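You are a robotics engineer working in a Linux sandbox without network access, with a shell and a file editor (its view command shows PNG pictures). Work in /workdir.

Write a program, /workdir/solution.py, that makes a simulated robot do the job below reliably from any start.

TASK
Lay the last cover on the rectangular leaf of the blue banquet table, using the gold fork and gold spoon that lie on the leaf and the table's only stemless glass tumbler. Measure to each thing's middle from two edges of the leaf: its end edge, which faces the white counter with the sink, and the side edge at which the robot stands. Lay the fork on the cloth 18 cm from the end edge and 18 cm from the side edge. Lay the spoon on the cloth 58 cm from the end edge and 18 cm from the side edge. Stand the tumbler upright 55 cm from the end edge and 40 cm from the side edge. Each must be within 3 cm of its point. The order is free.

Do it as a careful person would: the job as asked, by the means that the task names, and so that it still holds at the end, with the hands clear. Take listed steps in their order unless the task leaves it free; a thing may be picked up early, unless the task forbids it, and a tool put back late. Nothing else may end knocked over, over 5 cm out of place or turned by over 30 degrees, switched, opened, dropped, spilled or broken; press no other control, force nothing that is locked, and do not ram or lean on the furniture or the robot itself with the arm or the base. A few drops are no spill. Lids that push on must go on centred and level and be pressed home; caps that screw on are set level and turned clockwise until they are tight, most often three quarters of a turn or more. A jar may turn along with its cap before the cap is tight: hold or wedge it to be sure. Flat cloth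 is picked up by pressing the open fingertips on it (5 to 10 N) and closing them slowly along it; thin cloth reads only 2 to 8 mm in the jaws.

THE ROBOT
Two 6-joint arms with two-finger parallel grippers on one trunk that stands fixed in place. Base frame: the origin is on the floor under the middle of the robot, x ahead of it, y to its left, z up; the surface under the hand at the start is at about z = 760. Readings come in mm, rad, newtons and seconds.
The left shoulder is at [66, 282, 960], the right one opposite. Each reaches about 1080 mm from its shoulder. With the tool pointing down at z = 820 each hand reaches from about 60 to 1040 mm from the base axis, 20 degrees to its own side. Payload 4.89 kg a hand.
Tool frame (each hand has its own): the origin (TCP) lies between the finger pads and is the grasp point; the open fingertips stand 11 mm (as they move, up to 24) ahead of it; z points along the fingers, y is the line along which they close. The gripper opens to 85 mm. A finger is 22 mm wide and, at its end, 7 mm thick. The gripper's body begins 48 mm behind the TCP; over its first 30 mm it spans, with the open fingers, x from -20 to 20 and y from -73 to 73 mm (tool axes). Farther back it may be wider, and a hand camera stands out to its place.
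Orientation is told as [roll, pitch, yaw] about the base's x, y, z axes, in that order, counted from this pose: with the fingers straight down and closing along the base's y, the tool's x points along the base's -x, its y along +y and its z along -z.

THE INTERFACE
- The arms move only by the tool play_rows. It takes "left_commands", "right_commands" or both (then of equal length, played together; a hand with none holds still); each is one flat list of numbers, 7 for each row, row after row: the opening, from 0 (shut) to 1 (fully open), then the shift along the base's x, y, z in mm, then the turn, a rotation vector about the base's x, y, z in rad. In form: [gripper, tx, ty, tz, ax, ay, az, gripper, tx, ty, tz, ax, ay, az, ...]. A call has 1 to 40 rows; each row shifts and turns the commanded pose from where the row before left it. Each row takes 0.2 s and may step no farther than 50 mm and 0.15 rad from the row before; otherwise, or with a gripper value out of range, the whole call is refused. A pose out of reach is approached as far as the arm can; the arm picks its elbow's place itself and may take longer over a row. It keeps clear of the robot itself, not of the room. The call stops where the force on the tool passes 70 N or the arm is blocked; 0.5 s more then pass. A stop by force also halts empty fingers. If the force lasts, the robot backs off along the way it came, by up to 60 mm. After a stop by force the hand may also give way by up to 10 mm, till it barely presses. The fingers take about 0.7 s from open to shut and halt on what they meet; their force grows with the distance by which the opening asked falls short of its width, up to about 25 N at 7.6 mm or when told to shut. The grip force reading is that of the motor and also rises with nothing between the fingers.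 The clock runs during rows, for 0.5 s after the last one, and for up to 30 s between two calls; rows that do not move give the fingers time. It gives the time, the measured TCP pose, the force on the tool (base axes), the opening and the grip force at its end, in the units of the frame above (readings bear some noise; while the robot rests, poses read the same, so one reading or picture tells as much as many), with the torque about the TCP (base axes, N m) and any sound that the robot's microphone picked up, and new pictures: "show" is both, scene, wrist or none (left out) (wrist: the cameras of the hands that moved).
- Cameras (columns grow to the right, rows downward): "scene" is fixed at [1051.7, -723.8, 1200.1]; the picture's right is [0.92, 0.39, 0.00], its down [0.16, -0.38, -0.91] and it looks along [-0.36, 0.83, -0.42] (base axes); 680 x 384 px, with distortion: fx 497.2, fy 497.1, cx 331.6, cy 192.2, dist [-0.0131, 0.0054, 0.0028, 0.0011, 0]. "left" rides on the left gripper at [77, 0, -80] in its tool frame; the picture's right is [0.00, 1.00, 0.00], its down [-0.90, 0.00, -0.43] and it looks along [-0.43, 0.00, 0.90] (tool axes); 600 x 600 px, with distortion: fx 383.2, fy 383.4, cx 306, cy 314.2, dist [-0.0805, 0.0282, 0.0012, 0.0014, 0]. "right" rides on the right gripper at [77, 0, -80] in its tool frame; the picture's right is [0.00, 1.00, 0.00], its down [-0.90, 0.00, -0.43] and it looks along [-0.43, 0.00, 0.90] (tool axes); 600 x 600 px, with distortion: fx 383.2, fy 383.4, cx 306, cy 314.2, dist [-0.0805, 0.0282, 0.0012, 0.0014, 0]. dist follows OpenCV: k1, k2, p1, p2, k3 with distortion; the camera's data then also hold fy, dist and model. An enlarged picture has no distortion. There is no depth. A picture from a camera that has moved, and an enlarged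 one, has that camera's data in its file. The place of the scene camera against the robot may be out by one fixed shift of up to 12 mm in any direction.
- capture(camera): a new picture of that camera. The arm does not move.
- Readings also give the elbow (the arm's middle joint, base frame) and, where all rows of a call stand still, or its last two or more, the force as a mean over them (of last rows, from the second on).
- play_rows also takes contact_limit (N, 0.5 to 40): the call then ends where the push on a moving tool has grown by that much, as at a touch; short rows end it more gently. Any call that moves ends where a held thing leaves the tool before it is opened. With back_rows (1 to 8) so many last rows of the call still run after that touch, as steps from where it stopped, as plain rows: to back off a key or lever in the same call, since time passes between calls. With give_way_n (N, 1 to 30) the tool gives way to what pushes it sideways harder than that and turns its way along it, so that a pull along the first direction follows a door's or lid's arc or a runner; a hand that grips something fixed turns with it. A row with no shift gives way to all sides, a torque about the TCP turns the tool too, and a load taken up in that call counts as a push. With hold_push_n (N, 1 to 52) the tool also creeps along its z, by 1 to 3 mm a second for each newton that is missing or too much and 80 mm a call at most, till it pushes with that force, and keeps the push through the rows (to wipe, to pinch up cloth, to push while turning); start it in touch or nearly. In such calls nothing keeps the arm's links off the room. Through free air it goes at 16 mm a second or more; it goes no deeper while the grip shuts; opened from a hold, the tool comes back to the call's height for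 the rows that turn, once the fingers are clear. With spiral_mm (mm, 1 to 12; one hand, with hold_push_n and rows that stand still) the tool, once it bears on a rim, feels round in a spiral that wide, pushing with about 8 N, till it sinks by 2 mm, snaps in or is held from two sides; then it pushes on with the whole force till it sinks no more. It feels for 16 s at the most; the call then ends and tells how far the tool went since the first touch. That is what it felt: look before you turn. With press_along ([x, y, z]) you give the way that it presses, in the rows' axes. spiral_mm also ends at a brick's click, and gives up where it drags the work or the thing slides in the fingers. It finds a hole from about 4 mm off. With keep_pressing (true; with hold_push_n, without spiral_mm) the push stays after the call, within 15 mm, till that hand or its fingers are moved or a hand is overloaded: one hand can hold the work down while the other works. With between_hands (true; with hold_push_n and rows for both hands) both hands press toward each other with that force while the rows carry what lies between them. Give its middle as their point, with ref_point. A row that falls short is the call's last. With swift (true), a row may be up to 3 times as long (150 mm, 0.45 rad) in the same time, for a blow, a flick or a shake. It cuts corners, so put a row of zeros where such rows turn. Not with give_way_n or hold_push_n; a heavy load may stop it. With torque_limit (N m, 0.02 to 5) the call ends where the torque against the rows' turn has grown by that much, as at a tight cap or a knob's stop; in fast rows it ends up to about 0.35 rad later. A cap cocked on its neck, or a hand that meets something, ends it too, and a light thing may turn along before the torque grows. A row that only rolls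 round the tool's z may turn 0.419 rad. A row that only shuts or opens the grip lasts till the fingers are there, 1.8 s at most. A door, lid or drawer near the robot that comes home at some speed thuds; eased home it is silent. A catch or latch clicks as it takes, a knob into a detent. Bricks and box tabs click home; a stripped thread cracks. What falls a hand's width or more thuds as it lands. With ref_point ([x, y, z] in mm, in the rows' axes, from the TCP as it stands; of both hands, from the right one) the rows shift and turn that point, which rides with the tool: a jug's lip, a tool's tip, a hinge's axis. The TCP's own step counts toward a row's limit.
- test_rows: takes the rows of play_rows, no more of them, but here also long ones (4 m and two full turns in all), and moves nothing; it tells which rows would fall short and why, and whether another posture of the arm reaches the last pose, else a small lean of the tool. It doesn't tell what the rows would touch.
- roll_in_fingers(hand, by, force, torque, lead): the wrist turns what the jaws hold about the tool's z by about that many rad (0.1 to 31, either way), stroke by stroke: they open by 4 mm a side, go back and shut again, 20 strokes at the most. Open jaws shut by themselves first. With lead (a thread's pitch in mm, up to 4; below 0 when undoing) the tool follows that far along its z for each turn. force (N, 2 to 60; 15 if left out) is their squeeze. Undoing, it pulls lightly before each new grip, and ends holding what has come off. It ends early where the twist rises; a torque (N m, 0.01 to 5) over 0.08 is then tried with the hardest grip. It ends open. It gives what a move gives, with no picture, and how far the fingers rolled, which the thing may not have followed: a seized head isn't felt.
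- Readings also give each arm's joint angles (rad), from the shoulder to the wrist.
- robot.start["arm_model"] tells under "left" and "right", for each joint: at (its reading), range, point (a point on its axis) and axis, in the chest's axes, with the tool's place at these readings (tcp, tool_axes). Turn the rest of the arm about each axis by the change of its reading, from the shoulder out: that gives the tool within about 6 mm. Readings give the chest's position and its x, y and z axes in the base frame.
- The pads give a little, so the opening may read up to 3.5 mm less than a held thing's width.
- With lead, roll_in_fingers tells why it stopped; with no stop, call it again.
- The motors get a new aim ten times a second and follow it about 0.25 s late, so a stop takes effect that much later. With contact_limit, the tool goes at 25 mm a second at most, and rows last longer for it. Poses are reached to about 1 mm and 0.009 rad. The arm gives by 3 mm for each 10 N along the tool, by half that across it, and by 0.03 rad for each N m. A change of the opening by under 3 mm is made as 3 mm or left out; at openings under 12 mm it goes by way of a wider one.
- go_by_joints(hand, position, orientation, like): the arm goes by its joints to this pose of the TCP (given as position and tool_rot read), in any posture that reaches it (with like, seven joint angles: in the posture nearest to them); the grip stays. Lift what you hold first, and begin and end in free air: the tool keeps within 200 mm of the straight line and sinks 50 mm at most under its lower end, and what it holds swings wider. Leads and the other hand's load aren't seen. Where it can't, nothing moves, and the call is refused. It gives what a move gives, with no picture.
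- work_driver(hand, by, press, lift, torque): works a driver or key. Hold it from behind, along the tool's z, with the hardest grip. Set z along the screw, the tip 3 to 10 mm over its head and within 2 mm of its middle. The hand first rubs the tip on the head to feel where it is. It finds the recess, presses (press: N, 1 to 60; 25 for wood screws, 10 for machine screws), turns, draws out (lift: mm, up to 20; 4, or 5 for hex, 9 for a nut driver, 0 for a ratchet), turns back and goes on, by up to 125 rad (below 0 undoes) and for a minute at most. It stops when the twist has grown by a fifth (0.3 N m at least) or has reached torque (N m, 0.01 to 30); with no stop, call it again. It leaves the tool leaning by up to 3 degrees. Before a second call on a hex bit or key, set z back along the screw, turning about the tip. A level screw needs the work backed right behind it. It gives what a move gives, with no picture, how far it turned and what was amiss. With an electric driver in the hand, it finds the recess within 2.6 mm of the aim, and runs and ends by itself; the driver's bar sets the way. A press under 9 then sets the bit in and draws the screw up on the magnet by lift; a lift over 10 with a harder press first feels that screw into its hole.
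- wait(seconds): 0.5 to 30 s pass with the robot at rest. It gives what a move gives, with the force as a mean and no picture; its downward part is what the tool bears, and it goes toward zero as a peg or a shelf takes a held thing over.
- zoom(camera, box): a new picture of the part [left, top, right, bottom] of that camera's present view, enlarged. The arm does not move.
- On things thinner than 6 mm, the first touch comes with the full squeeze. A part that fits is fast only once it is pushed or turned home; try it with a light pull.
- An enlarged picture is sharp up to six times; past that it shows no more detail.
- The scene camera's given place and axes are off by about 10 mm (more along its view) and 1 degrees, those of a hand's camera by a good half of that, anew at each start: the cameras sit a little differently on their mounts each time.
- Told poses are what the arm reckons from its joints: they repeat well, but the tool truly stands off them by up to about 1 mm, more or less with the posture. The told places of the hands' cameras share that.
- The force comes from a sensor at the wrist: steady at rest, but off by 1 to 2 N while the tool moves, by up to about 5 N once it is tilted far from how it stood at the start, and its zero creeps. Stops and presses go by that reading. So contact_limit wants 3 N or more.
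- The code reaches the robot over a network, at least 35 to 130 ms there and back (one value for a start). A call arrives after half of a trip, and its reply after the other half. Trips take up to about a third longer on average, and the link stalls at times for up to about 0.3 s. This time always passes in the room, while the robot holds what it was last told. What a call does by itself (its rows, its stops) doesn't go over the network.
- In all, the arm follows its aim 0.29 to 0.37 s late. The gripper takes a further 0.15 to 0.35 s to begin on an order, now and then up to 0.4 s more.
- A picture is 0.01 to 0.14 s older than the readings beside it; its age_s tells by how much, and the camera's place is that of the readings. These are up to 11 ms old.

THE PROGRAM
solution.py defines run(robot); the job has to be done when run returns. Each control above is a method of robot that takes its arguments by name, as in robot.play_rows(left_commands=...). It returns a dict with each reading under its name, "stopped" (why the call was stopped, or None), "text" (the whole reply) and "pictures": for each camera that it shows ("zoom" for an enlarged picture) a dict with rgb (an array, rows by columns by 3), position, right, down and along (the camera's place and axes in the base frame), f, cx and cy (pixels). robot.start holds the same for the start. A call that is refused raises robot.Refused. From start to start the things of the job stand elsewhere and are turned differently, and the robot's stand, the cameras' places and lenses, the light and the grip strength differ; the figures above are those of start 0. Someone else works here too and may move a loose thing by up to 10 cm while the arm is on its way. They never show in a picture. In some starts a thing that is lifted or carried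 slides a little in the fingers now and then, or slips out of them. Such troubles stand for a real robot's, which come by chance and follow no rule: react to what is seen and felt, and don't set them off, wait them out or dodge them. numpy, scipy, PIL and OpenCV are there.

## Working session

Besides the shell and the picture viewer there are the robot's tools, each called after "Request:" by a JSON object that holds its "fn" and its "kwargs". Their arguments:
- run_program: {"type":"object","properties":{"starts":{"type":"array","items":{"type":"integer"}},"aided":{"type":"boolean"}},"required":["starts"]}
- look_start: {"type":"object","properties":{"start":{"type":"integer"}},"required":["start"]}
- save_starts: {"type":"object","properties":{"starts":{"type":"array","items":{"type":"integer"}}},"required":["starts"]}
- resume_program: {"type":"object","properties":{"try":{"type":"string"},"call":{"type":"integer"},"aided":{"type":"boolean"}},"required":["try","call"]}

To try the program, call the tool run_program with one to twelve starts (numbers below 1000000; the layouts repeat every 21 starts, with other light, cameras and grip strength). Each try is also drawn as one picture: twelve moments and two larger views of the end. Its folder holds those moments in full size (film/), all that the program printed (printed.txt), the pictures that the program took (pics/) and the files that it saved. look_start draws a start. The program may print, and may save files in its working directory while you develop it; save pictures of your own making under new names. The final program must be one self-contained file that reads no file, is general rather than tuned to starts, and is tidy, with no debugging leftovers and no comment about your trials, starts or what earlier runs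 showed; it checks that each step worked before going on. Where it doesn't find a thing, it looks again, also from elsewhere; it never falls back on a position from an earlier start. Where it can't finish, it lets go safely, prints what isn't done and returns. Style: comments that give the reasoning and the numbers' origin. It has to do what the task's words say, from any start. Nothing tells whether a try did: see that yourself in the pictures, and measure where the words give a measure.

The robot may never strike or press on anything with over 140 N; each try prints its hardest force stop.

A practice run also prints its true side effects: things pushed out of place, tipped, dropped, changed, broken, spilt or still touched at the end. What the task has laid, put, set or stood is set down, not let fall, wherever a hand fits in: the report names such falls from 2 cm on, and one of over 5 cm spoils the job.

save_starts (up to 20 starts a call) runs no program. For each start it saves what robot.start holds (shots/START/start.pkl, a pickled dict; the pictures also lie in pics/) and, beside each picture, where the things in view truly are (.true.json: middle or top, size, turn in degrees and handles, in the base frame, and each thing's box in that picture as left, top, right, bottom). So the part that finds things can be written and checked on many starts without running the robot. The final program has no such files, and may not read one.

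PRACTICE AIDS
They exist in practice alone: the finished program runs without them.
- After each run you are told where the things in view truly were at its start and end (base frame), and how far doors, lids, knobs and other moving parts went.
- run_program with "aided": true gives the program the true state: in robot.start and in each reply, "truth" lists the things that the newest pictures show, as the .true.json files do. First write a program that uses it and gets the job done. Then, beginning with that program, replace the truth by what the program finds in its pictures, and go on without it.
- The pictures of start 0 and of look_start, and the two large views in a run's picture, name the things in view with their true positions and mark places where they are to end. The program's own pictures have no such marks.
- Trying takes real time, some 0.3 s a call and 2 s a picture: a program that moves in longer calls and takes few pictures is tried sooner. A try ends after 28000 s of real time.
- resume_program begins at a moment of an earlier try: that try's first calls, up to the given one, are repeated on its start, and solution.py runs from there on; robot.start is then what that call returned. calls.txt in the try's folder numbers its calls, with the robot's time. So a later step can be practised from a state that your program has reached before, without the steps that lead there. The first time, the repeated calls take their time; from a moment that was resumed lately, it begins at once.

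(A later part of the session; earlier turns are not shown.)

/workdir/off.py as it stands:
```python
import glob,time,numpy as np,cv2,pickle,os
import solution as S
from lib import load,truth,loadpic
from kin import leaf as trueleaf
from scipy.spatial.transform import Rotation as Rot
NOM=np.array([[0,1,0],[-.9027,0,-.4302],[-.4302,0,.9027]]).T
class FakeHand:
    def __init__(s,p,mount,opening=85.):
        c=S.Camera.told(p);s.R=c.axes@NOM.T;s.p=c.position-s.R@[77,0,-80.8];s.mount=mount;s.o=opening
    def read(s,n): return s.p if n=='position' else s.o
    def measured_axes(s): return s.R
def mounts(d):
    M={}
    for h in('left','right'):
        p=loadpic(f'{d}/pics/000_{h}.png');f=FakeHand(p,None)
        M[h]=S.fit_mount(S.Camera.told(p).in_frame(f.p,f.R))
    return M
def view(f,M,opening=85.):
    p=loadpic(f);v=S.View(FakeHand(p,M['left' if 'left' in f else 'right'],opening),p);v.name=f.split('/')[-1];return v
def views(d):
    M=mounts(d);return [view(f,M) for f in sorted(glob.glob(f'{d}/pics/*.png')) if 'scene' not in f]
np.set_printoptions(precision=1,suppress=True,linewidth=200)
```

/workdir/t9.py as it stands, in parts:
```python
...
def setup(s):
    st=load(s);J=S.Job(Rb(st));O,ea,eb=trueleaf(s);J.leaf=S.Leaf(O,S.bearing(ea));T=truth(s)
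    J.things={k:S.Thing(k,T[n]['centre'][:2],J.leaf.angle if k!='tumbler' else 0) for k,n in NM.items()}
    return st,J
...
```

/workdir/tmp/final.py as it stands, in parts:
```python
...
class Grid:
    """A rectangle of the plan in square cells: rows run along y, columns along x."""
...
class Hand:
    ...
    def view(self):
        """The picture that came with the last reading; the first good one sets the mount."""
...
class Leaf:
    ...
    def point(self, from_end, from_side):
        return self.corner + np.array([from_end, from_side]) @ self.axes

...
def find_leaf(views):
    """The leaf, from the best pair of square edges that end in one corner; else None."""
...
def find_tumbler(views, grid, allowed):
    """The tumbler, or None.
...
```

Request:
{"fn": "run_program", "kwargs": {"starts": [4200,4201,4202,4203,4204,4205,4206,4207,4208,4209,4210,4211]}}

```text
start 4200: the program ran to its end; ended at 116 s after 44 calls; force stops 0; side effects: none; picture: runs/018_start4200/film.png
truly, at the start (base frame, mm): dinner fork middle [940.0, -6.0, 767.0], turned -90.0 degrees; square table leaf top [1200.0, 110.0, 760.0], turned -90.0 degrees; soup spoon middle [611.0, 143.0, 768.0], turned -90.0 degrees; water glass middle [859.0, -302.0, 802.0], turned -155.0 degrees; napkin ring middle [630.0, -506.0, 801.0], turned 79.0 degrees; charger plate middle [582.0, -497.0, 769.0], turned -90.0 degrees; napkin middle [506.0, -472.0, 769.0], its own corners [[611.0, -603.0, 773.0], [646.0, -410.0, 772.0], [393.0, -372.0, 665.0], [373.0, -490.0, 686.0]], 39% lying open; wine glass middle [630.0, -722.0, 862.0], turned -90.0 degrees
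truly, at the end (base frame, mm): dinner fork middle [776.0, 286.0, 767.0], turned 1.0 degrees; square table leaf top [1200.0, 110.0, 760.0], turned -90.0 degrees; soup spoon middle [778.0, -114.0, 768.0], turned 0.0 degrees; water glass middle [998.0, -85.0, 802.0], turned -144.0 degrees; napkin ring middle [630.0, -506.0, 801.0], turned 79.0 degrees; napkin middle [506.0, -472.0, 769.0], its own corners [[611.0, -603.0, 773.0], [646.0, -410.0, 772.0], [393.0, -372.0, 665.0], [373.0, -490.0, 686.0]], 39% lying open; charger plate middle [582.0, -497.0, 769.0], turned -90.0 degrees; wine glass middle [630.0, -722.0, 862.0], turned -90.0 degrees

start 4201: the program ran to its end; ended at 160 s after 63 calls; force stops 0; side effects: none; picture: runs/018_start4201/film.png
truly, at the start (base frame, mm): dinner fork middle [1071.0, 225.0, 767.0], turned -90.0 degrees; square table leaf top [1200.0, 160.0, 760.0], turned -90.0 degrees; soup spoon middle [735.0, 46.0, 768.0], turned -90.0 degrees; water glass middle [910.0, -264.0, 802.0], turned 53.0 degrees; napkin middle [506.0, -422.0, 769.0], its own corners [[611.0, -553.0, 773.0], [646.0, -360.0, 772.0], [393.0, -322.0, 665.0], [373.0, -440.0, 686.0]], 39% lying open; napkin ring middle [630.0, -456.0, 801.0], turned 79.0 degrees; charger plate middle [582.0, -447.0, 769.0], turned -90.0 degrees
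truly, at the end (base frame, mm): dinner fork middle [778.0, 331.0, 767.0], turned -1.0 degrees; square table leaf top [1200.0, 160.0, 760.0], turned -90.0 degrees; soup spoon middle [779.0, -67.0, 768.0], turned 0.0 degrees; water glass middle [999.0, -37.0, 802.0], turned 69.0 degrees; napkin ring middle [630.0, -456.0, 801.0], turned 79.0 degrees; napkin middle [506.0, -422.0, 769.0], its own corners [[611.0, -553.0, 773.0], [646.0, -360.0, 772.0], [393.0, -322.0, 665.0], [373.0, -440.0, 686.0]], 39% lying open; wine glass middle [630.0, -672.0, 862.0], turned -90.0 degrees; charger plate middle [582.0, -447.0, 769.0], turned -90.0 degrees
truly, parts that move: gas slider slides from 0 (shut) to 9 (open) mm: 0 at the start, 0 to 0 on the way, 0 at the end; igniter key slides from 0 (shut) to 5 (open) mm: -0 at the start, -0 to -0 on the way, -0 at the end
Trying again: the left hand was stopped: stopped in row 4 (left hand): the held thing left the tool; the commanded pose is now the measured one.
Trying again: the tumbler no longer shows under the fingers.

start 4202: the program ran to its end; ended at 172 s after 69 calls; force stops 0; side effects: none; picture: runs/018_start4202/film.png
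truly, at the start (base frame, mm): dinner fork middle [992.0, 14.0, 767.0], turned -90.0 degrees; square table leaf top [1200.0, 110.0, 760.0], turned -90.0 degrees; soup spoon middle [886.0, 56.0, 768.0], turned -90.0 degrees; water glass middle [954.0, -416.0, 802.0], turned -36.0 degrees; napkin ring middle [630.0, -506.0, 801.0], turned 79.0 degrees; charger plate middle [582.0, -497.0, 769.0], turned -90.0 degrees; napkin middle [506.0, -472.0, 769.0], its own corners [[611.0, -603.0, 773.0], [646.0, -410.0, 772.0], [393.0, -372.0, 665.0], [373.0, -490.0, 686.0]], 39% lying open; wine glass middle [630.0, -722.0, 862.0], turned -90.0 degrees
truly, at the end (base frame, mm): dinner fork middle [776.0, 287.0, 767.0], turned -2.0 degrees; square table leaf top [1200.0, 110.0, 760.0], turned -90.0 degrees; soup spoon middle [778.0, -113.0, 768.0], turned 0.0 degrees; water glass middle [998.0, -85.0, 802.0], turned -5.0 degrees; napkin ring middle [630.0, -506.0, 801.0], turned 79.0 degrees; napkin middle [506.0, -472.0, 769.0], its own corners [[611.0, -603.0, 773.0], [646.0, -410.0, 772.0], [393.0, -372.0, 665.0], [373.0, -490.0, 686.0]], 39% lying open; charger plate middle [582.0, -497.0, 769.0], turned -90.0 degrees; wine glass middle [630.0, -722.0, 862.0], turned -90.0 degrees
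truly, parts that move: gas slider slides from 0 (shut) to 9 (open) mm: 0 at the start, 0 to 0 on the way, 0 at the end; igniter key slides from 0 (shut) to 5 (open) mm: -0 at the start, -0 to -0 on the way, -0 at the end
Trying again: the left hand was stopped: stopped in row 11 (left hand): the held thing left the tool; the commanded pose is now the measured one.
Trying again: the left hand was stopped: stopped in row 7 (left hand): the held thing left the tool; the commanded pose is now the measured one.

start 4203: the program ran to its end; ended at 142 s after 51 calls; force stops 0; side effects: none; picture: runs/018_start4203/film.png
truly, at the start (base frame, mm): dinner fork middle [1024.0, 221.0, 767.0], turned -90.0 degrees; square table leaf top [1200.0, 110.0, 760.0], turned -90.0 degrees; soup spoon middle [787.0, 31.0, 768.0], turned -90.0 degrees; water glass middle [952.0, -521.0, 802.0], turned -50.0 degrees; napkin middle [506.0, -472.0, 769.0], its own corners [[611.0, -603.0, 773.0], [646.0, -410.0, 772.0], [393.0, -372.0, 665.0], [373.0, -490.0, 686.0]], 39% lying open; napkin ring middle [630.0, -506.0, 801.0], turned 79.0 degrees; charger plate middle [582.0, -497.0, 769.0], turned -90.0 degrees
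truly, at the end (base frame, mm): dinner fork middle [777.0, 284.0, 767.0], turned -2.0 degrees; square table leaf top [1200.0, 110.0, 760.0], turned -90.0 degrees; soup spoon middle [778.0, -115.0, 768.0], turned 0.0 degrees; water glass middle [996.0, -86.0, 802.0], turned 26.0 degrees; napkin ring middle [630.0, -506.0, 801.0], turned 79.0 degrees; napkin middle [506.0, -472.0, 769.0], its own corners [[611.0, -603.0, 773.0], [646.0, -410.0, 772.0], [393.0, -372.0, 665.0], [373.0, -490.0, 686.0]], 39% lying open; charger plate middle [582.0, -497.0, 769.0], turned -90.0 degrees; wine glass middle [630.0, -722.0, 862.0], turned -90.0 degrees
truly, parts that move: gas slider slides from 0 (shut) to 9 (open) mm: 0 at the start, 0 to 0 on the way, 0 at the end
Trying again: the spoon no longer shows under the fingers.

start 4204: the program ran to its end; ended at 133 s after 46 calls; force stops 0; side effects: none; picture: runs/018_start4204/film.png
truly, at the start (base frame, mm): dinner fork middle [817.0, -62.0, 767.0], turned -90.0 degrees; soup spoon middle [875.0, 72.0, 768.0], turned -90.0 degrees; water glass middle [989.0, -467.0, 802.0], turned 146.0 degrees; napkin ring middle [630.0, -406.0, 801.0], turned 79.0 degrees; charger plate middle [582.0, -397.0, 769.0], turned -90.0 degrees; napkin middle [506.0, -372.0, 769.0], its own corners [[611.0, -503.0, 773.0], [646.0, -310.0, 772.0], [393.0, -272.0, 665.0], [373.0, -390.0, 686.0]], 39% lying open; wine glass middle [630.0, -622.0, 862.0], turned -90.0 degrees
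truly, at the end (base frame, mm): dinner fork middle [779.0, 385.0, 767.0], turned 0.0 degrees; square table leaf top [1200.0, 210.0, 760.0], turned -90.0 degrees; soup spoon middle [780.0, -14.0, 768.0], turned 0.0 degrees; water glass middle [994.0, 12.0, 802.0], turned -137.0 degrees; wine glass middle [630.0, -622.0, 862.0], turned -90.0 degrees; napkin ring middle [630.0, -406.0, 801.0], turned 79.0 degrees; napkin middle [506.0, -372.0, 769.0], its own corners [[611.0, -503.0, 773.0], [646.0, -310.0, 772.0], [393.0, -272.0, 665.0], [373.0, -390.0, 686.0]], 39% lying open; charger plate middle [582.0, -397.0, 769.0], turned -90.0 degrees

start 4205: the program ran to its end; ended at 120 s after 44 calls; force stops 0; side effects: none; picture: runs/018_start4205/film.png
truly, at the start (base frame, mm): dinner fork middle [895.0, 43.0, 767.0], turned -90.0 degrees; square table leaf top [1200.0, 160.0, 760.0], turned -90.0 degrees; soup spoon middle [600.0, 30.0, 768.0], turned -90.0 degrees; water glass middle [888.0, -360.0, 802.0], turned -65.0 degrees; napkin ring middle [630.0, -456.0, 801.0], turned 79.0 degrees; napkin middle [506.0, -422.0, 769.0], its own corners [[611.0, -553.0, 773.0], [646.0, -360.0, 772.0], [393.0, -322.0, 665.0], [373.0, -440.0, 686.0]], 39% lying open; charger plate middle [582.0, -447.0, 769.0], turned -90.0 degrees; wine glass middle [630.0, -672.0, 862.0], turned -90.0 degrees
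truly, at the end (base frame, mm): dinner fork middle [779.0, 334.0, 767.0], turned 0.0 degrees; square table leaf top [1200.0, 160.0, 760.0], turned -90.0 degrees; soup spoon middle [780.0, -64.0, 768.0], turned 1.0 degrees; water glass middle [998.0, -34.0, 802.0], turned -27.0 degrees; napkin ring middle [630.0, -456.0, 801.0], turned 79.0 degrees; napkin middle [506.0, -422.0, 769.0], its own corners [[611.0, -553.0, 773.0], [646.0, -360.0, 772.0], [393.0, -322.0, 665.0], [373.0, -440.0, 686.0]], 39% lying open; charger plate middle [582.0, -447.0, 769.0], turned -90.0 degrees; wine glass middle [630.0, -672.0, 862.0], turned -90.0 degrees
truly, parts that move: gas slider slides from 0 (shut) to 9 (open) mm: 0 at the start, 0 to 0 on the way, 0 at the end

start 4206: the program ran to its end; ended at 162 s after 67 calls; force stops 0; side effects: none; picture: runs/018_start4206/film.png
truly, at the start (base frame, mm): dinner fork middle [829.0, 212.0, 767.0], turned -90.0 degrees; square table leaf top [1200.0, 210.0, 760.0], turned -90.0 degrees; soup spoon middle [636.0, 4.0, 768.0], turned -90.0 degrees; water glass middle [953.0, -308.0, 802.0], turned 52.0 degrees; napkin ring middle [630.0, -406.0, 801.0], turned 79.0 degrees; charger plate middle [582.0, -397.0, 769.0], turned -90.0 degrees; napkin middle [506.0, -372.0, 769.0], its own corners [[611.0, -503.0, 773.0], [646.0, -310.0, 772.0], [393.0, -272.0, 665.0], [373.0, -390.0, 686.0]], 39% lying open
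truly, at the end (base frame, mm): dinner fork middle [775.0, 385.0, 767.0], turned 0.0 degrees; square table leaf top [1200.0, 210.0, 760.0], turned -90.0 degrees; soup spoon middle [778.0, -18.0, 768.0], turned 0.0 degrees; water glass middle [988.0, 8.0, 802.0], turned 78.0 degrees; wine glass middle [630.0, -622.0, 862.0], turned -90.0 degrees; napkin ring middle [630.0, -406.0, 801.0], turned 79.0 degrees; napkin middle [506.0, -372.0, 769.0], its own corners [[611.0, -503.0, 773.0], [646.0, -310.0, 772.0], [393.0, -272.0, 665.0], [373.0, -390.0, 686.0]], 39% lying open; charger plate middle [582.0, -397.0, 769.0], turned -90.0 degrees
truly, parts that move: gas slider slides from 0 (shut) to 9 (open) mm: 0 at the start, 0 to 0 on the way, 0 at the end; igniter key slides from 0 (shut) to 5 (open) mm: -0 at the start, -0 to -0 on the way, -0 at the end
Trying again: the left hand was stopped: stopped in row 7 (left hand): the held thing left the tool; the commanded pose is now the measured one.
Trying again: the left hand was stopped: stopped in row 14 (left hand): the held thing left the tool; the commanded pose is now the measured one.
Trying again: the tumbler no longer shows under the fingers.

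start 4207: the program ran to its end; ended at 144 s after 49 calls; force stops 0; side effects: none; picture: runs/018_start4207/film.png
truly, at the start (base frame, mm): dinner fork middle [708.0, -77.0, 767.0], turned 0.0 degrees; square table leaf top [690.0, 450.0, 760.0], turned 0.0 degrees; soup spoon middle [764.0, -25.0, 768.0], turned 0.0 degrees; water glass middle [1118.0, 464.0, 802.0], turned 165.0 degrees
truly, at the end (base frame, mm): dinner fork middle [516.0, 30.0, 767.0], turned 90.0 degrees; square table leaf top [690.0, 450.0, 760.0], turned 0.0 degrees; soup spoon middle [915.0, 29.0, 768.0], turned 90.0 degrees; water glass middle [885.0, 249.0, 802.0], turned 142.0 degrees; gas slider middle [635.0, 680.0, 785.0], slid to 0.0 (shut 0.0, open 9.0); gas lighter middle [635.0, 756.0, 770.0], turned 0.0 degrees
truly, parts that move: gas slider slides from 0 (shut) to 9 (open) mm: 0 at the start, 0 to 0 on the way, 0 at the end
Trying again: the spoon no longer shows under the fingers.

start 4208: the program ran to its end; ended at 126 s after 45 calls; force stops 0; side effects: none; picture: runs/018_start4208/film.png
truly, at the start (base frame, mm): dinner fork middle [974.0, 111.0, 767.0], turned -90.0 degrees; square table leaf top [1200.0, 210.0, 760.0], turned -90.0 degrees; soup spoon middle [673.0, 14.0, 768.0], turned -90.0 degrees; water glass middle [990.0, -265.0, 802.0], turned 172.0 degrees; napkin ring middle [630.0, -406.0, 801.0], turned 79.0 degrees; charger plate middle [582.0, -397.0, 769.0], turned -90.0 degrees; napkin middle [506.0, -372.0, 769.0], its own corners [[611.0, -503.0, 773.0], [646.0, -310.0, 772.0], [393.0, -272.0, 665.0], [373.0, -390.0, 686.0]], 39% lying open
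truly, at the end (base frame, mm): dinner fork middle [777.0, 382.0, 767.0], turned 0.0 degrees; square table leaf top [1200.0, 210.0, 760.0], turned -90.0 degrees; soup spoon middle [777.0, -18.0, 768.0], turned 0.0 degrees; water glass middle [996.0, 11.0, 802.0], turned -163.0 degrees; wine glass middle [630.0, -622.0, 862.0], turned -90.0 degrees; napkin ring middle [630.0, -406.0, 801.0], turned 79.0 degrees; napkin middle [506.0, -372.0, 769.0], its own corners [[611.0, -503.0, 773.0], [646.0, -310.0, 772.0], [393.0, -272.0, 665.0], [373.0, -390.0, 686.0]], 39% lying open; charger plate middle [582.0, -397.0, 769.0], turned -90.0 degrees
truly, parts that move: gas slider slides from 0 (shut) to 9 (open) mm: 0 at the start, 0 to 0 on the way, 0 at the end; igniter key slides from 0 (shut) to 5 (open) mm: -0 at the start, -0 to -0 on the way, -0 at the end

start 4209: the program ran to its end; ended at 148 s after 58 calls; force stops 0; side effects: none; picture: runs/018_start4209/film.png
truly, at the start (base frame, mm): dinner fork middle [833.0, 188.0, 767.0], turned -90.0 degrees; square table leaf top [1200.0, 160.0, 760.0], turned -90.0 degrees; soup spoon middle [626.0, -130.0, 768.0], turned -90.0 degrees; water glass middle [909.0, -381.0, 802.0], turned 141.0 degrees; napkin ring middle [630.0, -456.0, 801.0], turned 79.0 degrees; charger plate middle [582.0, -447.0, 769.0], turned -90.0 degrees; napkin middle [506.0, -422.0, 769.0], its own corners [[611.0, -553.0, 773.0], [646.0, -360.0, 772.0], [393.0, -322.0, 665.0], [373.0, -440.0, 686.0]], 39% lying open
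truly, at the end (base frame, mm): dinner fork middle [776.0, 336.0, 767.0], turned 0.0 degrees; square table leaf top [1200.0, 160.0, 760.0], turned -90.0 degrees; soup spoon middle [777.0, -65.0, 768.0], turned 0.0 degrees; water glass middle [998.0, -35.0, 802.0], turned -172.0 degrees; napkin ring middle [630.0, -456.0, 801.0], turned 79.0 degrees; napkin middle [506.0, -422.0, 769.0], its own corners [[611.0, -553.0, 773.0], [646.0, -360.0, 772.0], [393.0, -322.0, 665.0], [373.0, -440.0, 686.0]], 39% lying open; wine glass middle [630.0, -672.0, 862.0], turned -90.0 degrees; charger plate middle [582.0, -447.0, 769.0], turned -90.0 degrees
truly, parts that move: gas slider slides from 0 (shut) to 9 (open) mm: 0 at the start, 0 to 0 on the way, 0 at the end; igniter key slides from 0 (shut) to 5 (open) mm: -0 at the start, -0 to -0 on the way, -0 at the end
Trying again: the fork no longer shows under the fingers.
Trying again: the right hand was stopped: stopped in row 24 (right hand): the held thing left the tool; the commanded pose is now the measured one.

start 4210: the program ran to its end; ended at 122 s after 45 calls; force stops 0; side effects: none; picture: runs/018_start4210/film.png
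truly, at the start (base frame, mm): dinner fork middle [781.0, 126.0, 767.0], turned -90.0 degrees; square table leaf top [1200.0, 210.0, 760.0], turned -90.0 degrees; soup spoon middle [693.0, 37.0, 768.0], turned -90.0 degrees; water glass middle [922.0, -342.0, 802.0], turned -149.0 degrees; napkin ring middle [630.0, -406.0, 801.0], turned 79.0 degrees; charger plate middle [582.0, -397.0, 769.0], turned -90.0 degrees; napkin middle [506.0, -372.0, 769.0], its own corners [[611.0, -503.0, 773.0], [646.0, -310.0, 772.0], [393.0, -272.0, 665.0], [373.0, -390.0, 686.0]], 39% lying open; wine glass middle [630.0, -622.0, 862.0], turned -90.0 degrees
truly, at the end (base frame, mm): dinner fork middle [776.0, 385.0, 767.0], turned 0.0 degrees; square table leaf top [1200.0, 210.0, 760.0], turned -90.0 degrees; soup spoon middle [775.0, -18.0, 768.0], turned 0.0 degrees; water glass middle [994.0, 9.0, 802.0], turned -89.0 degrees; wine glass middle [630.0, -622.0, 862.0], turned -90.0 degrees; napkin ring middle [630.0, -406.0, 801.0], turned 79.0 degrees; napkin middle [506.0, -372.0, 769.0], its own corners [[611.0, -503.0, 773.0], [646.0, -310.0, 772.0], [393.0, -272.0, 665.0], [373.0, -390.0, 686.0]], 39% lying open; charger plate middle [582.0, -397.0, 769.0], turned -90.0 degrees
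truly, parts that move: gas slider slides from 0 (shut) to 9 (open) mm: 0 at the start, 0 to 0 on the way, 0 at the end

start 4211: the program ran to its end; ended at 130 s after 45 calls; force stops 0; side effects: none; picture: runs/018_start4211/film.png
truly, at the start (base frame, mm): dinner fork middle [928.0, 304.0, 767.0], turned -90.0 degrees; square table leaf top [1200.0, 210.0, 760.0], turned -90.0 degrees; soup spoon middle [888.0, -41.0, 768.0], turned -90.0 degrees; water glass middle [999.0, -458.0, 802.0], turned 143.0 degrees; napkin ring middle [630.0, -406.0, 801.0], turned 79.0 degrees; napkin middle [506.0, -372.0, 769.0], its own corners [[611.0, -503.0, 773.0], [646.0, -310.0, 772.0], [393.0, -272.0, 665.0], [373.0, -390.0, 686.0]], 39% lying open; charger plate middle [582.0, -397.0, 769.0], turned -90.0 degrees; wine glass middle [630.0, -622.0, 862.0], turned -90.0 degrees
truly, at the end (base frame, mm): dinner fork middle [777.0, 385.0, 767.0], turned 0.0 degrees; square table leaf top [1200.0, 210.0, 760.0], turned -90.0 degrees; soup spoon middle [776.0, -17.0, 768.0], turned 0.0 degrees; water glass middle [998.0, 12.0, 802.0], turned -140.0 degrees; wine glass middle [630.0, -622.0, 862.0], turned -90.0 degrees; napkin ring middle [630.0, -406.0, 801.0], turned 79.0 degrees; napkin middle [506.0, -372.0, 769.0], its own corners [[611.0, -503.0, 773.0], [646.0, -310.0, 772.0], [393.0, -272.0, 665.0], [373.0, -390.0, 686.0]], 39% lying open; charger plate middle [582.0, -397.0, 769.0], turned -90.0 degrees
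```

View /workdir/runs/018_start4206/film.png

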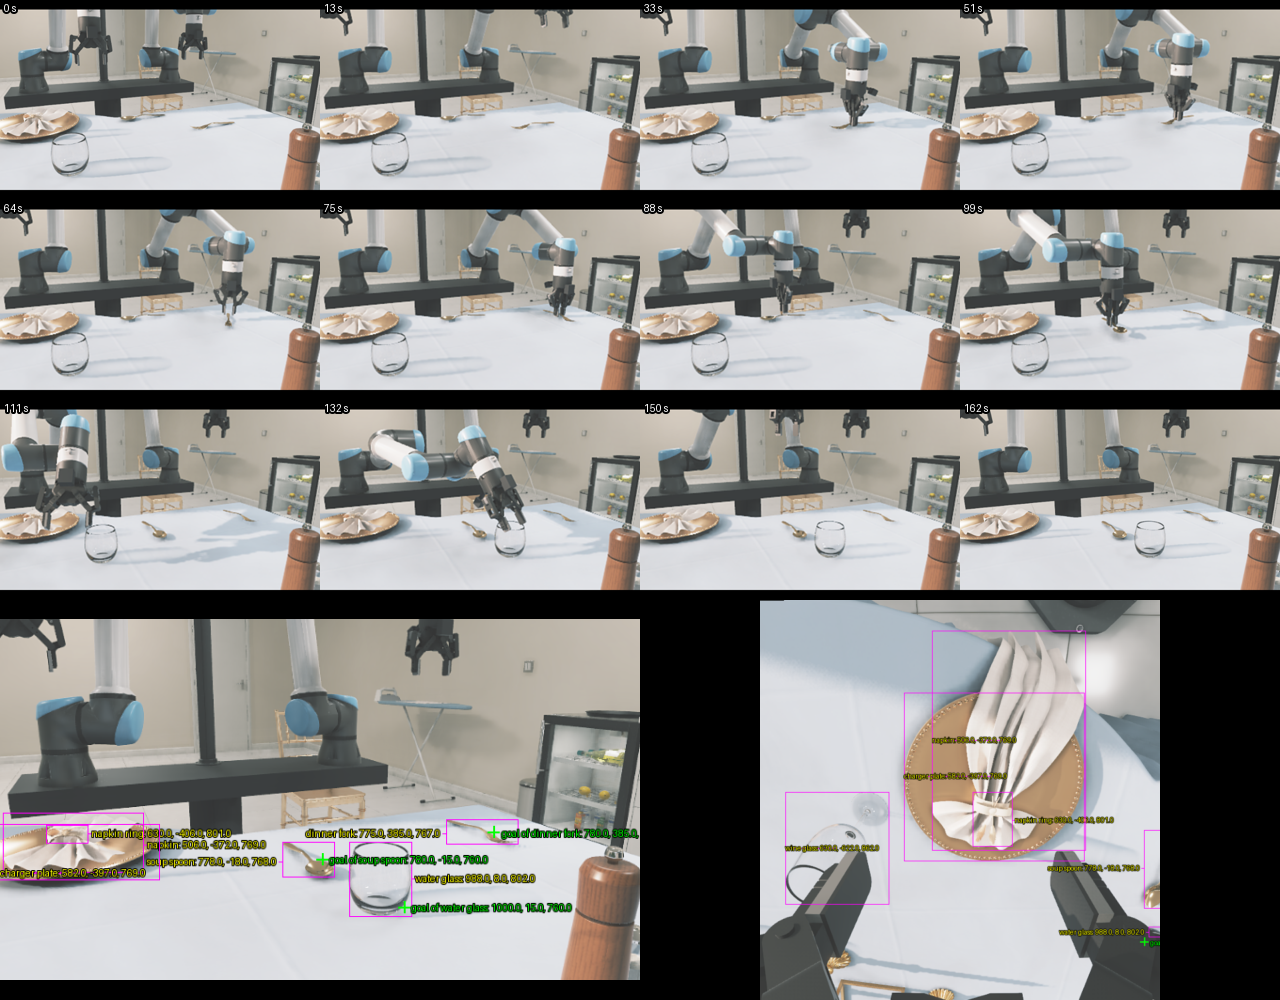

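```bash
cd /workdir && tail -22 runs/018_start4206/calls.txt | cut -c1-200; python3 - <<'EOF'
from t9 import *
d='runs/018_start4206';st,J=setup(6);M=mounts(d)
fs=[f for f in sorted(glob.glob(d+'/pics/*.png')) if 'scene' not in f]
V=[view(f,M) for f in fs[:12]];L=S.find_leaf(V[2:]);print(L.corner,np.degrees(L.angle),L.point(550,400))
for f in fs[-8:]:
    v=view(f,M);t=S.find_tumbler([v],S.Grid((700,-500),(1200,200),1.5),J.near_part);print(v.name,t and t.xy)
EOF
```

```text
46 104.8 s play_rows
47 109.2 s play_rows
48 111.5 s play_rows
49 113.2 s play_rows
50 114.7 s play_rows
51 118.3 s play_rows
52 120.6 s play_rows
53 123.1 s play_rows
54 125.3 s play_rows
55 126.8 s play_rows
56 131.3 s play_rows
57 132.5 s play_rows
58 134.0 s play_rows
59 135.7 s play_rows
60 137.2 s play_rows
61 141.9 s play_rows
62 144.2 s play_rows
63 146.9 s play_rows
64 150.3 s play_rows
65 154.0 s play_rows
66 157.8 s play_rows
67 161.8 s play_rows
[596.7 564.4] -89.99705323108195 [996.7  14.5]
064_right.png None
067_right.png [ 922.2 -226.6]
068_right.png [ 922.6 -226. ]
070_right.png [ 923.4 -225.8]
080_right.png [989.9   8.4]
083_left.png [989.6   7.3]
085_right.png [989.8   8.7]
088_left.png [987.9   7.4]
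```

Request:
{"fn": "run_program", "kwargs": {"starts": [4212,4213,4214,4215,4216,4217,4218,4219,4220,73501,73502,73507]}}

```text
start 4212: the program ran to its end; ended at 140 s after 51 calls; force stops 0; side effects: none; picture: runs/019_start4212/film.png
truly, at the start (base frame, mm): dinner fork middle [971.0, 3.0, 767.0], turned -90.0 degrees; square table leaf top [1200.0, 160.0, 760.0], turned -90.0 degrees; soup spoon middle [684.0, 37.0, 768.0], turned -90.0 degrees; water glass middle [965.0, -351.0, 802.0], turned 135.0 degrees; napkin ring middle [630.0, -456.0, 801.0], turned 79.0 degrees; charger plate middle [582.0, -447.0, 769.0], turned -90.0 degrees; napkin middle [506.0, -422.0, 769.0], its own corners [[611.0, -553.0, 773.0], [646.0, -360.0, 772.0], [393.0, -322.0, 665.0], [373.0, -440.0, 686.0]], 39% lying open
truly, at the end (base frame, mm): dinner fork middle [777.0, 336.0, 767.0], turned -2.0 degrees; square table leaf top [1200.0, 160.0, 760.0], turned -90.0 degrees; soup spoon middle [775.0, -65.0, 768.0], turned 0.0 degrees; water glass middle [994.0, -37.0, 802.0], turned 168.0 degrees; napkin ring middle [630.0, -456.0, 801.0], turned 79.0 degrees; napkin middle [506.0, -422.0, 769.0], its own corners [[611.0, -553.0, 773.0], [646.0, -360.0, 772.0], [393.0, -322.0, 665.0], [373.0, -440.0, 686.0]], 39% lying open; wine glass middle [630.0, -672.0, 862.0], turned -90.0 degrees; charger plate middle [582.0, -447.0, 769.0], turned -90.0 degrees
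truly, parts that move: gas slider slides from 0 (shut) to 9 (open) mm: 0 at the start, 0 to 0 on the way, 0 at the end; igniter key slides from 0 (shut) to 5 (open) mm: -0 at the start, -0 to -0 on the way, -0 at the end
Trying again: the spoon no longer shows under the fingers.

start 4213: the program ran to its end; ended at 142 s after 55 calls; force stops 0; side effects: none; picture: runs/019_start4213/film.png
truly, at the start (base frame, mm): dinner fork middle [613.0, 251.0, 767.0], turned 0.0 degrees; square table leaf top [690.0, 450.0, 760.0], turned 0.0 degrees; soup spoon middle [854.0, 94.0, 768.0], turned 0.0 degrees; water glass middle [1083.0, 446.0, 802.0], turned 17.0 degrees; gas slider middle [635.0, 688.0, 785.0], slid to 0.0 (shut 0.0, open 9.0); salt shaker middle [785.0, 667.0, 804.0], turned 0.0 degrees; gas lighter middle [635.0, 764.0, 770.0], turned 0.0 degrees; igniter key middle [635.0, 736.0, 785.0], slid to -0.0 (shut 0.0, open 5.0); pepper mill middle [850.0, 677.0, 850.0], turned 0.0 degrees; candle snuffer middle [699.0, 767.0, 779.0], turned -88.0 degrees; bud vase middle [800.0, 837.0, 835.0], turned 0.0 degrees
truly, at the end (base frame, mm): dinner fork middle [515.0, 29.0, 767.0], turned 90.0 degrees; square table leaf top [690.0, 450.0, 760.0], turned 0.0 degrees; soup spoon middle [911.0, 27.0, 768.0], turned 90.0 degrees; water glass middle [887.0, 245.0, 802.0], turned -14.0 degrees; gas slider middle [635.0, 688.0, 785.0], slid to 0.0 (shut 0.0, open 9.0); gas lighter middle [635.0, 764.0, 770.0], turned 0.0 degrees; igniter key middle [635.0, 736.0, 785.0], slid to -0.0 (shut 0.0, open 5.0)
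truly, parts that move: gas slider slides from 0 (shut) to 9 (open) mm: 0 at the start, 0 to 0 on the way, 0 at the end; igniter key slides from 0 (shut) to 5 (open) mm: -0 at the start, -0 to -0 on the way, -0 at the end
Trying again: the fork no longer shows under the fingers.
Trying again: the jaws read 70.8 mm after carrying the tumbler.

start 4214: the program ran to its end; ended at 127 s after 48 calls; force stops 0; side effects: none; picture: runs/019_start4214/film.png
truly, at the start (base frame, mm): dinner fork middle [706.0, -131.0, 767.0], turned -90.0 degrees; square table leaf top [1200.0, 110.0, 760.0], turned -90.0 degrees; soup spoon middle [648.0, 114.0, 768.0], turned -90.0 degrees; water glass middle [985.0, -524.0, 802.0], turned 76.0 degrees; napkin ring middle [630.0, -506.0, 801.0], turned 79.0 degrees; charger plate middle [582.0, -497.0, 769.0], turned -90.0 degrees; napkin middle [506.0, -472.0, 769.0], its own corners [[611.0, -603.0, 773.0], [646.0, -410.0, 772.0], [393.0, -372.0, 665.0], [373.0, -490.0, 686.0]], 39% lying open; wine glass middle [630.0, -722.0, 862.0], turned -90.0 degrees
truly, at the end (base frame, mm): dinner fork middle [777.0, 285.0, 767.0], turned 0.0 degrees; square table leaf top [1200.0, 110.0, 760.0], turned -90.0 degrees; soup spoon middle [778.0, -115.0, 768.0], turned 0.0 degrees; water glass middle [997.0, -87.0, 802.0], turned 152.0 degrees; napkin ring middle [630.0, -506.0, 801.0], turned 79.0 degrees; napkin middle [506.0, -472.0, 769.0], its own corners [[611.0, -603.0, 773.0], [646.0, -410.0, 772.0], [393.0, -372.0, 665.0], [373.0, -490.0, 686.0]], 39% lying open; charger plate middle [582.0, -497.0, 769.0], turned -90.0 degrees; wine glass middle [630.0, -722.0, 862.0], turned -90.0 degrees
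Trying again: the spoon no longer shows under the fingers.

start 4215: the program ran to its end; ended at 114 s after 43 calls; force stops 0; side effects: none; picture: runs/019_start4215/film.png
truly, at the start (base frame, mm): dinner fork middle [700.0, 237.0, 767.0], turned -90.0 degrees; square table leaf top [1200.0, 160.0, 760.0], turned -90.0 degrees; soup spoon middle [639.0, 206.0, 768.0], turned -90.0 degrees; water glass middle [842.0, -340.0, 802.0], turned 49.0 degrees; napkin ring middle [630.0, -456.0, 801.0], turned 79.0 degrees; napkin middle [506.0, -422.0, 769.0], its own corners [[611.0, -553.0, 773.0], [646.0, -360.0, 772.0], [393.0, -322.0, 665.0], [373.0, -440.0, 686.0]], 39% lying open; charger plate middle [582.0, -447.0, 769.0], turned -90.0 degrees
truly, at the end (base frame, mm): dinner fork middle [776.0, 332.0, 767.0], turned -4.0 degrees; square table leaf top [1200.0, 160.0, 760.0], turned -90.0 degrees; soup spoon middle [779.0, -64.0, 768.0], turned 0.0 degrees; water glass middle [997.0, -36.0, 802.0], turned 71.0 degrees; napkin ring middle [630.0, -456.0, 801.0], turned 79.0 degrees; napkin middle [506.0, -422.0, 769.0], its own corners [[611.0, -553.0, 773.0], [646.0, -360.0, 772.0], [393.0, -322.0, 665.0], [373.0, -440.0, 686.0]], 39% lying open; wine glass middle [630.0, -672.0, 862.0], turned -90.0 degrees; charger plate middle [582.0, -447.0, 769.0], turned -90.0 degrees
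Trying again: the left hand was stopped: stopped in row 24 (left hand): the held thing left the tool; the commanded pose is now the measured one.

start 4216: the program ran to its end; ended at 331 s after 113 calls; force stops 0; side effects: none; picture: runs/019_start4216/film.png
truly, at the start (base frame, mm): dinner fork middle [970.0, -89.0, 767.0], turned -90.0 degrees; square table leaf top [1200.0, 160.0, 760.0], turned -90.0 degrees; soup spoon middle [884.0, 23.0, 768.0], turned -90.0 degrees; water glass middle [1093.0, -330.0, 802.0], turned 59.0 degrees; napkin ring middle [630.0, -456.0, 801.0], turned 79.0 degrees; napkin middle [506.0, -422.0, 769.0], its own corners [[611.0, -553.0, 773.0], [646.0, -360.0, 772.0], [393.0, -322.0, 665.0], [373.0, -440.0, 686.0]], 39% lying open; charger plate middle [582.0, -447.0, 769.0], turned -90.0 degrees
truly, at the end (base frame, mm): dinner fork middle [952.0, -31.0, 767.0], turned -81.0 degrees; square table leaf top [1200.0, 160.0, 760.0], turned -90.0 degrees; soup spoon middle [778.0, -64.0, 768.0], turned 0.0 degrees; water glass middle [999.0, -34.0, 802.0], turned 81.0 degrees; napkin ring middle [630.0, -456.0, 801.0], turned 79.0 degrees; napkin middle [506.0, -422.0, 769.0], its own corners [[611.0, -553.0, 773.0], [646.0, -360.0, 772.0], [393.0, -322.0, 665.0], [373.0, -440.0, 686.0]], 39% lying open; wine glass middle [630.0, -672.0, 862.0], turned -90.0 degrees; charger plate middle [582.0, -447.0, 769.0], turned -90.0 degrees
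truly, parts that move: gas slider slides from 0 (shut) to 9 (open) mm: 0 at the start, 0 to 0 on the way, 0 at the end
Trying again: the left hand was stopped: stopped in row 5 (left hand): the held thing left the tool; the commanded pose is now the measured one.
Trying again: the right hand was stopped: stopped in row 9 (right hand): the held thing left the tool; the commanded pose is now the measured one.
The fork is nowhere to be seen.
The fork is nowhere to be seen.
The fork is nowhere to be seen.
Setback: there is no safe move for the fork.
The fork is nowhere to be seen.
Setback: there is no safe move for the fork.
The fork is nowhere to be seen.
Setback: there is no safe move for the fork.
Not done: the fork was not found.

start 4217: the program ran to its end; ended at 129 s after 45 calls; force stops 0; side effects: none; picture: runs/019_start4217/film.png
truly, at the start (base frame, mm): dinner fork middle [826.0, 146.0, 767.0], turned -90.0 degrees; square table leaf top [1200.0, 210.0, 760.0], turned -90.0 degrees; soup spoon middle [939.0, 75.0, 768.0], turned -90.0 degrees; water glass middle [934.0, -485.0, 802.0], turned -79.0 degrees; napkin ring middle [630.0, -406.0, 801.0], turned 79.0 degrees; charger plate middle [582.0, -397.0, 769.0], turned -90.0 degrees; napkin middle [506.0, -372.0, 769.0], its own corners [[611.0, -503.0, 773.0], [646.0, -310.0, 772.0], [393.0, -272.0, 665.0], [373.0, -390.0, 686.0]], 39% lying open; wine glass middle [630.0, -622.0, 862.0], turned -90.0 degrees
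truly, at the end (base frame, mm): dinner fork middle [776.0, 386.0, 767.0], turned 0.0 degrees; square table leaf top [1200.0, 210.0, 760.0], turned -90.0 degrees; soup spoon middle [778.0, -14.0, 768.0], turned 0.0 degrees; water glass middle [996.0, 13.0, 802.0], turned 0.0 degrees; wine glass middle [630.0, -622.0, 862.0], turned -90.0 degrees; napkin ring middle [630.0, -406.0, 801.0], turned 79.0 degrees; napkin middle [506.0, -372.0, 769.0], its own corners [[611.0, -503.0, 773.0], [646.0, -310.0, 772.0], [393.0, -272.0, 665.0], [373.0, -390.0, 686.0]], 39% lying open; charger plate middle [582.0, -397.0, 769.0], turned -90.0 degrees

start 4218: the program ran to its end; ended at 142 s after 57 calls; force stops 0; side effects: none; picture: runs/019_start4218/film.png
truly, at the start (base frame, mm): dinner fork middle [973.0, 260.0, 767.0], turned -90.0 degrees; square table leaf top [1200.0, 160.0, 760.0], turned -90.0 degrees; soup spoon middle [615.0, 67.0, 768.0], turned -90.0 degrees; water glass middle [915.0, -342.0, 802.0], turned 134.0 degrees; napkin ring middle [630.0, -456.0, 801.0], turned 79.0 degrees; charger plate middle [582.0, -447.0, 769.0], turned -90.0 degrees; napkin middle [506.0, -422.0, 769.0], its own corners [[611.0, -553.0, 773.0], [646.0, -360.0, 772.0], [393.0, -322.0, 665.0], [373.0, -440.0, 686.0]], 39% lying open; wine glass middle [630.0, -672.0, 862.0], turned -90.0 degrees
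truly, at the end (base frame, mm): dinner fork middle [776.0, 334.0, 767.0], turned 0.0 degrees; square table leaf top [1200.0, 160.0, 760.0], turned -90.0 degrees; soup spoon middle [777.0, -64.0, 768.0], turned 0.0 degrees; water glass middle [996.0, -35.0, 802.0], turned 161.0 degrees; napkin ring middle [630.0, -456.0, 801.0], turned 79.0 degrees; napkin middle [506.0, -422.0, 769.0], its own corners [[611.0, -553.0, 773.0], [646.0, -360.0, 772.0], [393.0, -322.0, 665.0], [373.0, -440.0, 686.0]], 39% lying open; wine glass middle [630.0, -672.0, 862.0], turned -90.0 degrees; charger plate middle [582.0, -447.0, 769.0], turned -90.0 degrees
truly, parts that move: gas slider slides from 0 (shut) to 9 (open) mm: 0 at the start, 0 to 0 on the way, 0 at the end; igniter key slides from 0 (shut) to 5 (open) mm: -0 at the start, -0 to -0 on the way, -0 at the end
Trying again: the fork no longer shows under the fingers.
Trying again: the left hand was stopped: stopped in row 6 (left hand): the held thing left the tool; the commanded pose is now the measured one.

start 4219: the program ran to its end; ended at 116 s after 44 calls; force stops 0; side effects: none; picture: runs/019_start4219/film.png
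truly, at the start (base frame, mm): dinner fork middle [799.0, 120.0, 767.0], turned -90.0 degrees; square table leaf top [1200.0, 110.0, 760.0], turned -90.0 degrees; soup spoon middle [623.0, -45.0, 768.0], turned -90.0 degrees; water glass middle [885.0, -469.0, 802.0], turned -149.0 degrees; napkin ring middle [630.0, -506.0, 801.0], turned 79.0 degrees; charger plate middle [582.0, -497.0, 769.0], turned -90.0 degrees; napkin middle [506.0, -472.0, 769.0], its own corners [[611.0, -603.0, 773.0], [646.0, -410.0, 772.0], [393.0, -372.0, 665.0], [373.0, -490.0, 686.0]], 39% lying open; wine glass middle [630.0, -722.0, 862.0], turned -90.0 degrees
truly, at the end (base frame, mm): dinner fork middle [777.0, 284.0, 767.0], turned 0.0 degrees; square table leaf top [1200.0, 110.0, 760.0], turned -90.0 degrees; soup spoon middle [776.0, -115.0, 768.0], turned 0.0 degrees; water glass middle [997.0, -85.0, 802.0], turned -86.0 degrees; napkin ring middle [630.0, -506.0, 801.0], turned 79.0 degrees; napkin middle [506.0, -472.0, 769.0], its own corners [[611.0, -603.0, 773.0], [646.0, -410.0, 772.0], [393.0, -372.0, 665.0], [373.0, -490.0, 686.0]], 39% lying open; charger plate middle [582.0, -497.0, 769.0], turned -90.0 degrees; wine glass middle [630.0, -722.0, 862.0], turned -90.0 degrees

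start 4220: the program ran to its end; ended at 135 s after 49 calls; force stops 0; side effects: none; picture: runs/019_start4220/film.png
truly, at the start (base frame, mm): dinner fork middle [805.0, 64.0, 767.0], turned -90.0 degrees; square table leaf top [1200.0, 210.0, 760.0], turned -90.0 degrees; soup spoon middle [629.0, 217.0, 768.0], turned -90.0 degrees; water glass middle [1106.0, -321.0, 802.0], turned 152.0 degrees; napkin middle [506.0, -372.0, 769.0], its own corners [[611.0, -503.0, 773.0], [646.0, -310.0, 772.0], [393.0, -272.0, 665.0], [373.0, -390.0, 686.0]], 39% lying open; napkin ring middle [630.0, -406.0, 801.0], turned 79.0 degrees; charger plate middle [582.0, -397.0, 769.0], turned -90.0 degrees
truly, at the end (base frame, mm): dinner fork middle [778.0, 386.0, 767.0], turned 0.0 degrees; square table leaf top [1200.0, 210.0, 760.0], turned -90.0 degrees; soup spoon middle [775.0, -18.0, 768.0], turned 0.0 degrees; water glass middle [1002.0, 17.0, 802.0], turned -177.0 degrees; wine glass middle [630.0, -622.0, 862.0], turned -90.0 degrees; napkin ring middle [630.0, -406.0, 801.0], turned 79.0 degrees; napkin middle [506.0, -372.0, 769.0], its own corners [[611.0, -503.0, 773.0], [646.0, -310.0, 772.0], [393.0, -272.0, 665.0], [373.0, -390.0, 686.0]], 39% lying open; charger plate middle [582.0, -397.0, 769.0], turned -90.0 degrees
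Trying again: the fork no longer shows under the fingers.

start 73501: the program ran to its end; ended at 136 s after 51 calls; force stops 0; side effects: none; picture: runs/019_start73501/film.png
truly, at the start (base frame, mm): dinner fork middle [1071.0, 225.0, 767.0], turned -90.0 degrees; square table leaf top [1200.0, 160.0, 760.0], turned -90.0 degrees; soup spoon middle [735.0, 46.0, 768.0], turned -90.0 degrees; water glass middle [910.0, -264.0, 802.0], turned 53.0 degrees; napkin middle [506.0, -422.0, 769.0], its own corners [[611.0, -553.0, 773.0], [646.0, -360.0, 772.0], [393.0, -322.0, 665.0], [373.0, -440.0, 686.0]], 39% lying open; napkin ring middle [630.0, -456.0, 801.0], turned 79.0 degrees; charger plate middle [582.0, -447.0, 769.0], turned -90.0 degrees
truly, at the end (base frame, mm): dinner fork middle [777.0, 335.0, 767.0], turned -1.0 degrees; square table leaf top [1200.0, 160.0, 760.0], turned -90.0 degrees; soup spoon middle [779.0, -66.0, 768.0], turned 0.0 degrees; water glass middle [997.0, -37.0, 802.0], turned 65.0 degrees; napkin ring middle [630.0, -456.0, 801.0], turned 79.0 degrees; napkin middle [506.0, -422.0, 769.0], its own corners [[611.0, -553.0, 773.0], [646.0, -360.0, 772.0], [393.0, -322.0, 665.0], [373.0, -440.0, 686.0]], 39% lying open; wine glass middle [630.0, -672.0, 862.0], turned -90.0 degrees; charger plate middle [582.0, -447.0, 769.0], turned -90.0 degrees
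truly, parts that move: gas slider slides from 0 (shut) to 9 (open) mm: 0 at the start, 0 to 0 on the way, 0 at the end; igniter key slides from 0 (shut) to 5 (open) mm: -0 at the start, -0 to -0 on the way, -0 at the end

start 73502: the program ran to its end; ended at 144 s after 55 calls; force stops 0; side effects: none; picture: runs/019_start73502/film.png
truly, at the start (base frame, mm): dinner fork middle [992.0, 14.0, 767.0], turned -90.0 degrees; square table leaf top [1200.0, 110.0, 760.0], turned -90.0 degrees; soup spoon middle [886.0, 56.0, 768.0], turned -90.0 degrees; water glass middle [954.0, -416.0, 802.0], turned -36.0 degrees; napkin middle [506.0, -472.0, 769.0], its own corners [[611.0, -603.0, 773.0], [646.0, -410.0, 772.0], [393.0, -372.0, 665.0], [373.0, -490.0, 686.0]], 39% lying open; napkin ring middle [630.0, -506.0, 801.0], turned 79.0 degrees; charger plate middle [582.0, -497.0, 769.0], turned -90.0 degrees; wine glass middle [630.0, -722.0, 862.0], turned -90.0 degrees
truly, at the end (base frame, mm): dinner fork middle [775.0, 285.0, 767.0], turned 0.0 degrees; square table leaf top [1200.0, 110.0, 760.0], turned -90.0 degrees; soup spoon middle [777.0, -115.0, 768.0], turned 0.0 degrees; water glass middle [998.0, -86.0, 802.0], turned -7.0 degrees; napkin ring middle [630.0, -506.0, 801.0], turned 79.0 degrees; napkin middle [506.0, -472.0, 769.0], its own corners [[611.0, -603.0, 773.0], [646.0, -410.0, 772.0], [393.0, -372.0, 665.0], [373.0, -490.0, 686.0]], 39% lying open; charger plate middle [582.0, -497.0, 769.0], turned -90.0 degrees; wine glass middle [630.0, -722.0, 862.0], turned -90.0 degrees
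truly, parts that move: gas slider slides from 0 (shut) to 9 (open) mm: 0 at the start, 0 to 0 on the way, 0 at the end; igniter key slides from 0 (shut) to 5 (open) mm: -0 at the start, -0 to -0 on the way, -0 at the end
Trying again: the spoon no longer shows under the fingers.

start 73507: the program ran to its end; ended at 128 s after 44 calls; force stops 0; side effects: none; picture: runs/019_start73507/film.png
truly, at the start (base frame, mm): dinner fork middle [708.0, -77.0, 767.0], turned 0.0 degrees; square table leaf top [690.0, 450.0, 760.0], turned 0.0 degrees; soup spoon middle [764.0, -25.0, 768.0], turned 0.0 degrees; water glass middle [1118.0, 464.0, 802.0], turned 165.0 degrees; gas lighter middle [635.0, 756.0, 770.0], turned 0.0 degrees; igniter key middle [635.0, 728.0, 785.0], slid to -0.0 (shut 0.0, open 5.0); salt shaker middle [785.0, 659.0, 804.0], turned 0.0 degrees; pepper mill middle [850.0, 669.0, 850.0], turned 0.0 degrees; candle snuffer middle [699.0, 759.0, 779.0], turned -88.0 degrees
truly, at the end (base frame, mm): dinner fork middle [518.0, 27.0, 767.0], turned 86.0 degrees; square table leaf top [690.0, 450.0, 760.0], turned 0.0 degrees; soup spoon middle [913.0, 33.0, 768.0], turned 91.0 degrees; water glass middle [884.0, 250.0, 802.0], turned 128.0 degrees; gas lighter middle [635.0, 756.0, 770.0], turned 0.0 degrees; igniter key middle [635.0, 728.0, 785.0], slid to -0.0 (shut 0.0, open 5.0)
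truly, parts that move: igniter key slides from 0 (shut) to 5 (open) mm: -0 at the start, -0 to -0 on the way, -0 at the end
Trying again: the right hand was stopped: stopped in row 24 (right hand): the held thing left the tool; the commanded pose is now the measured one.
```

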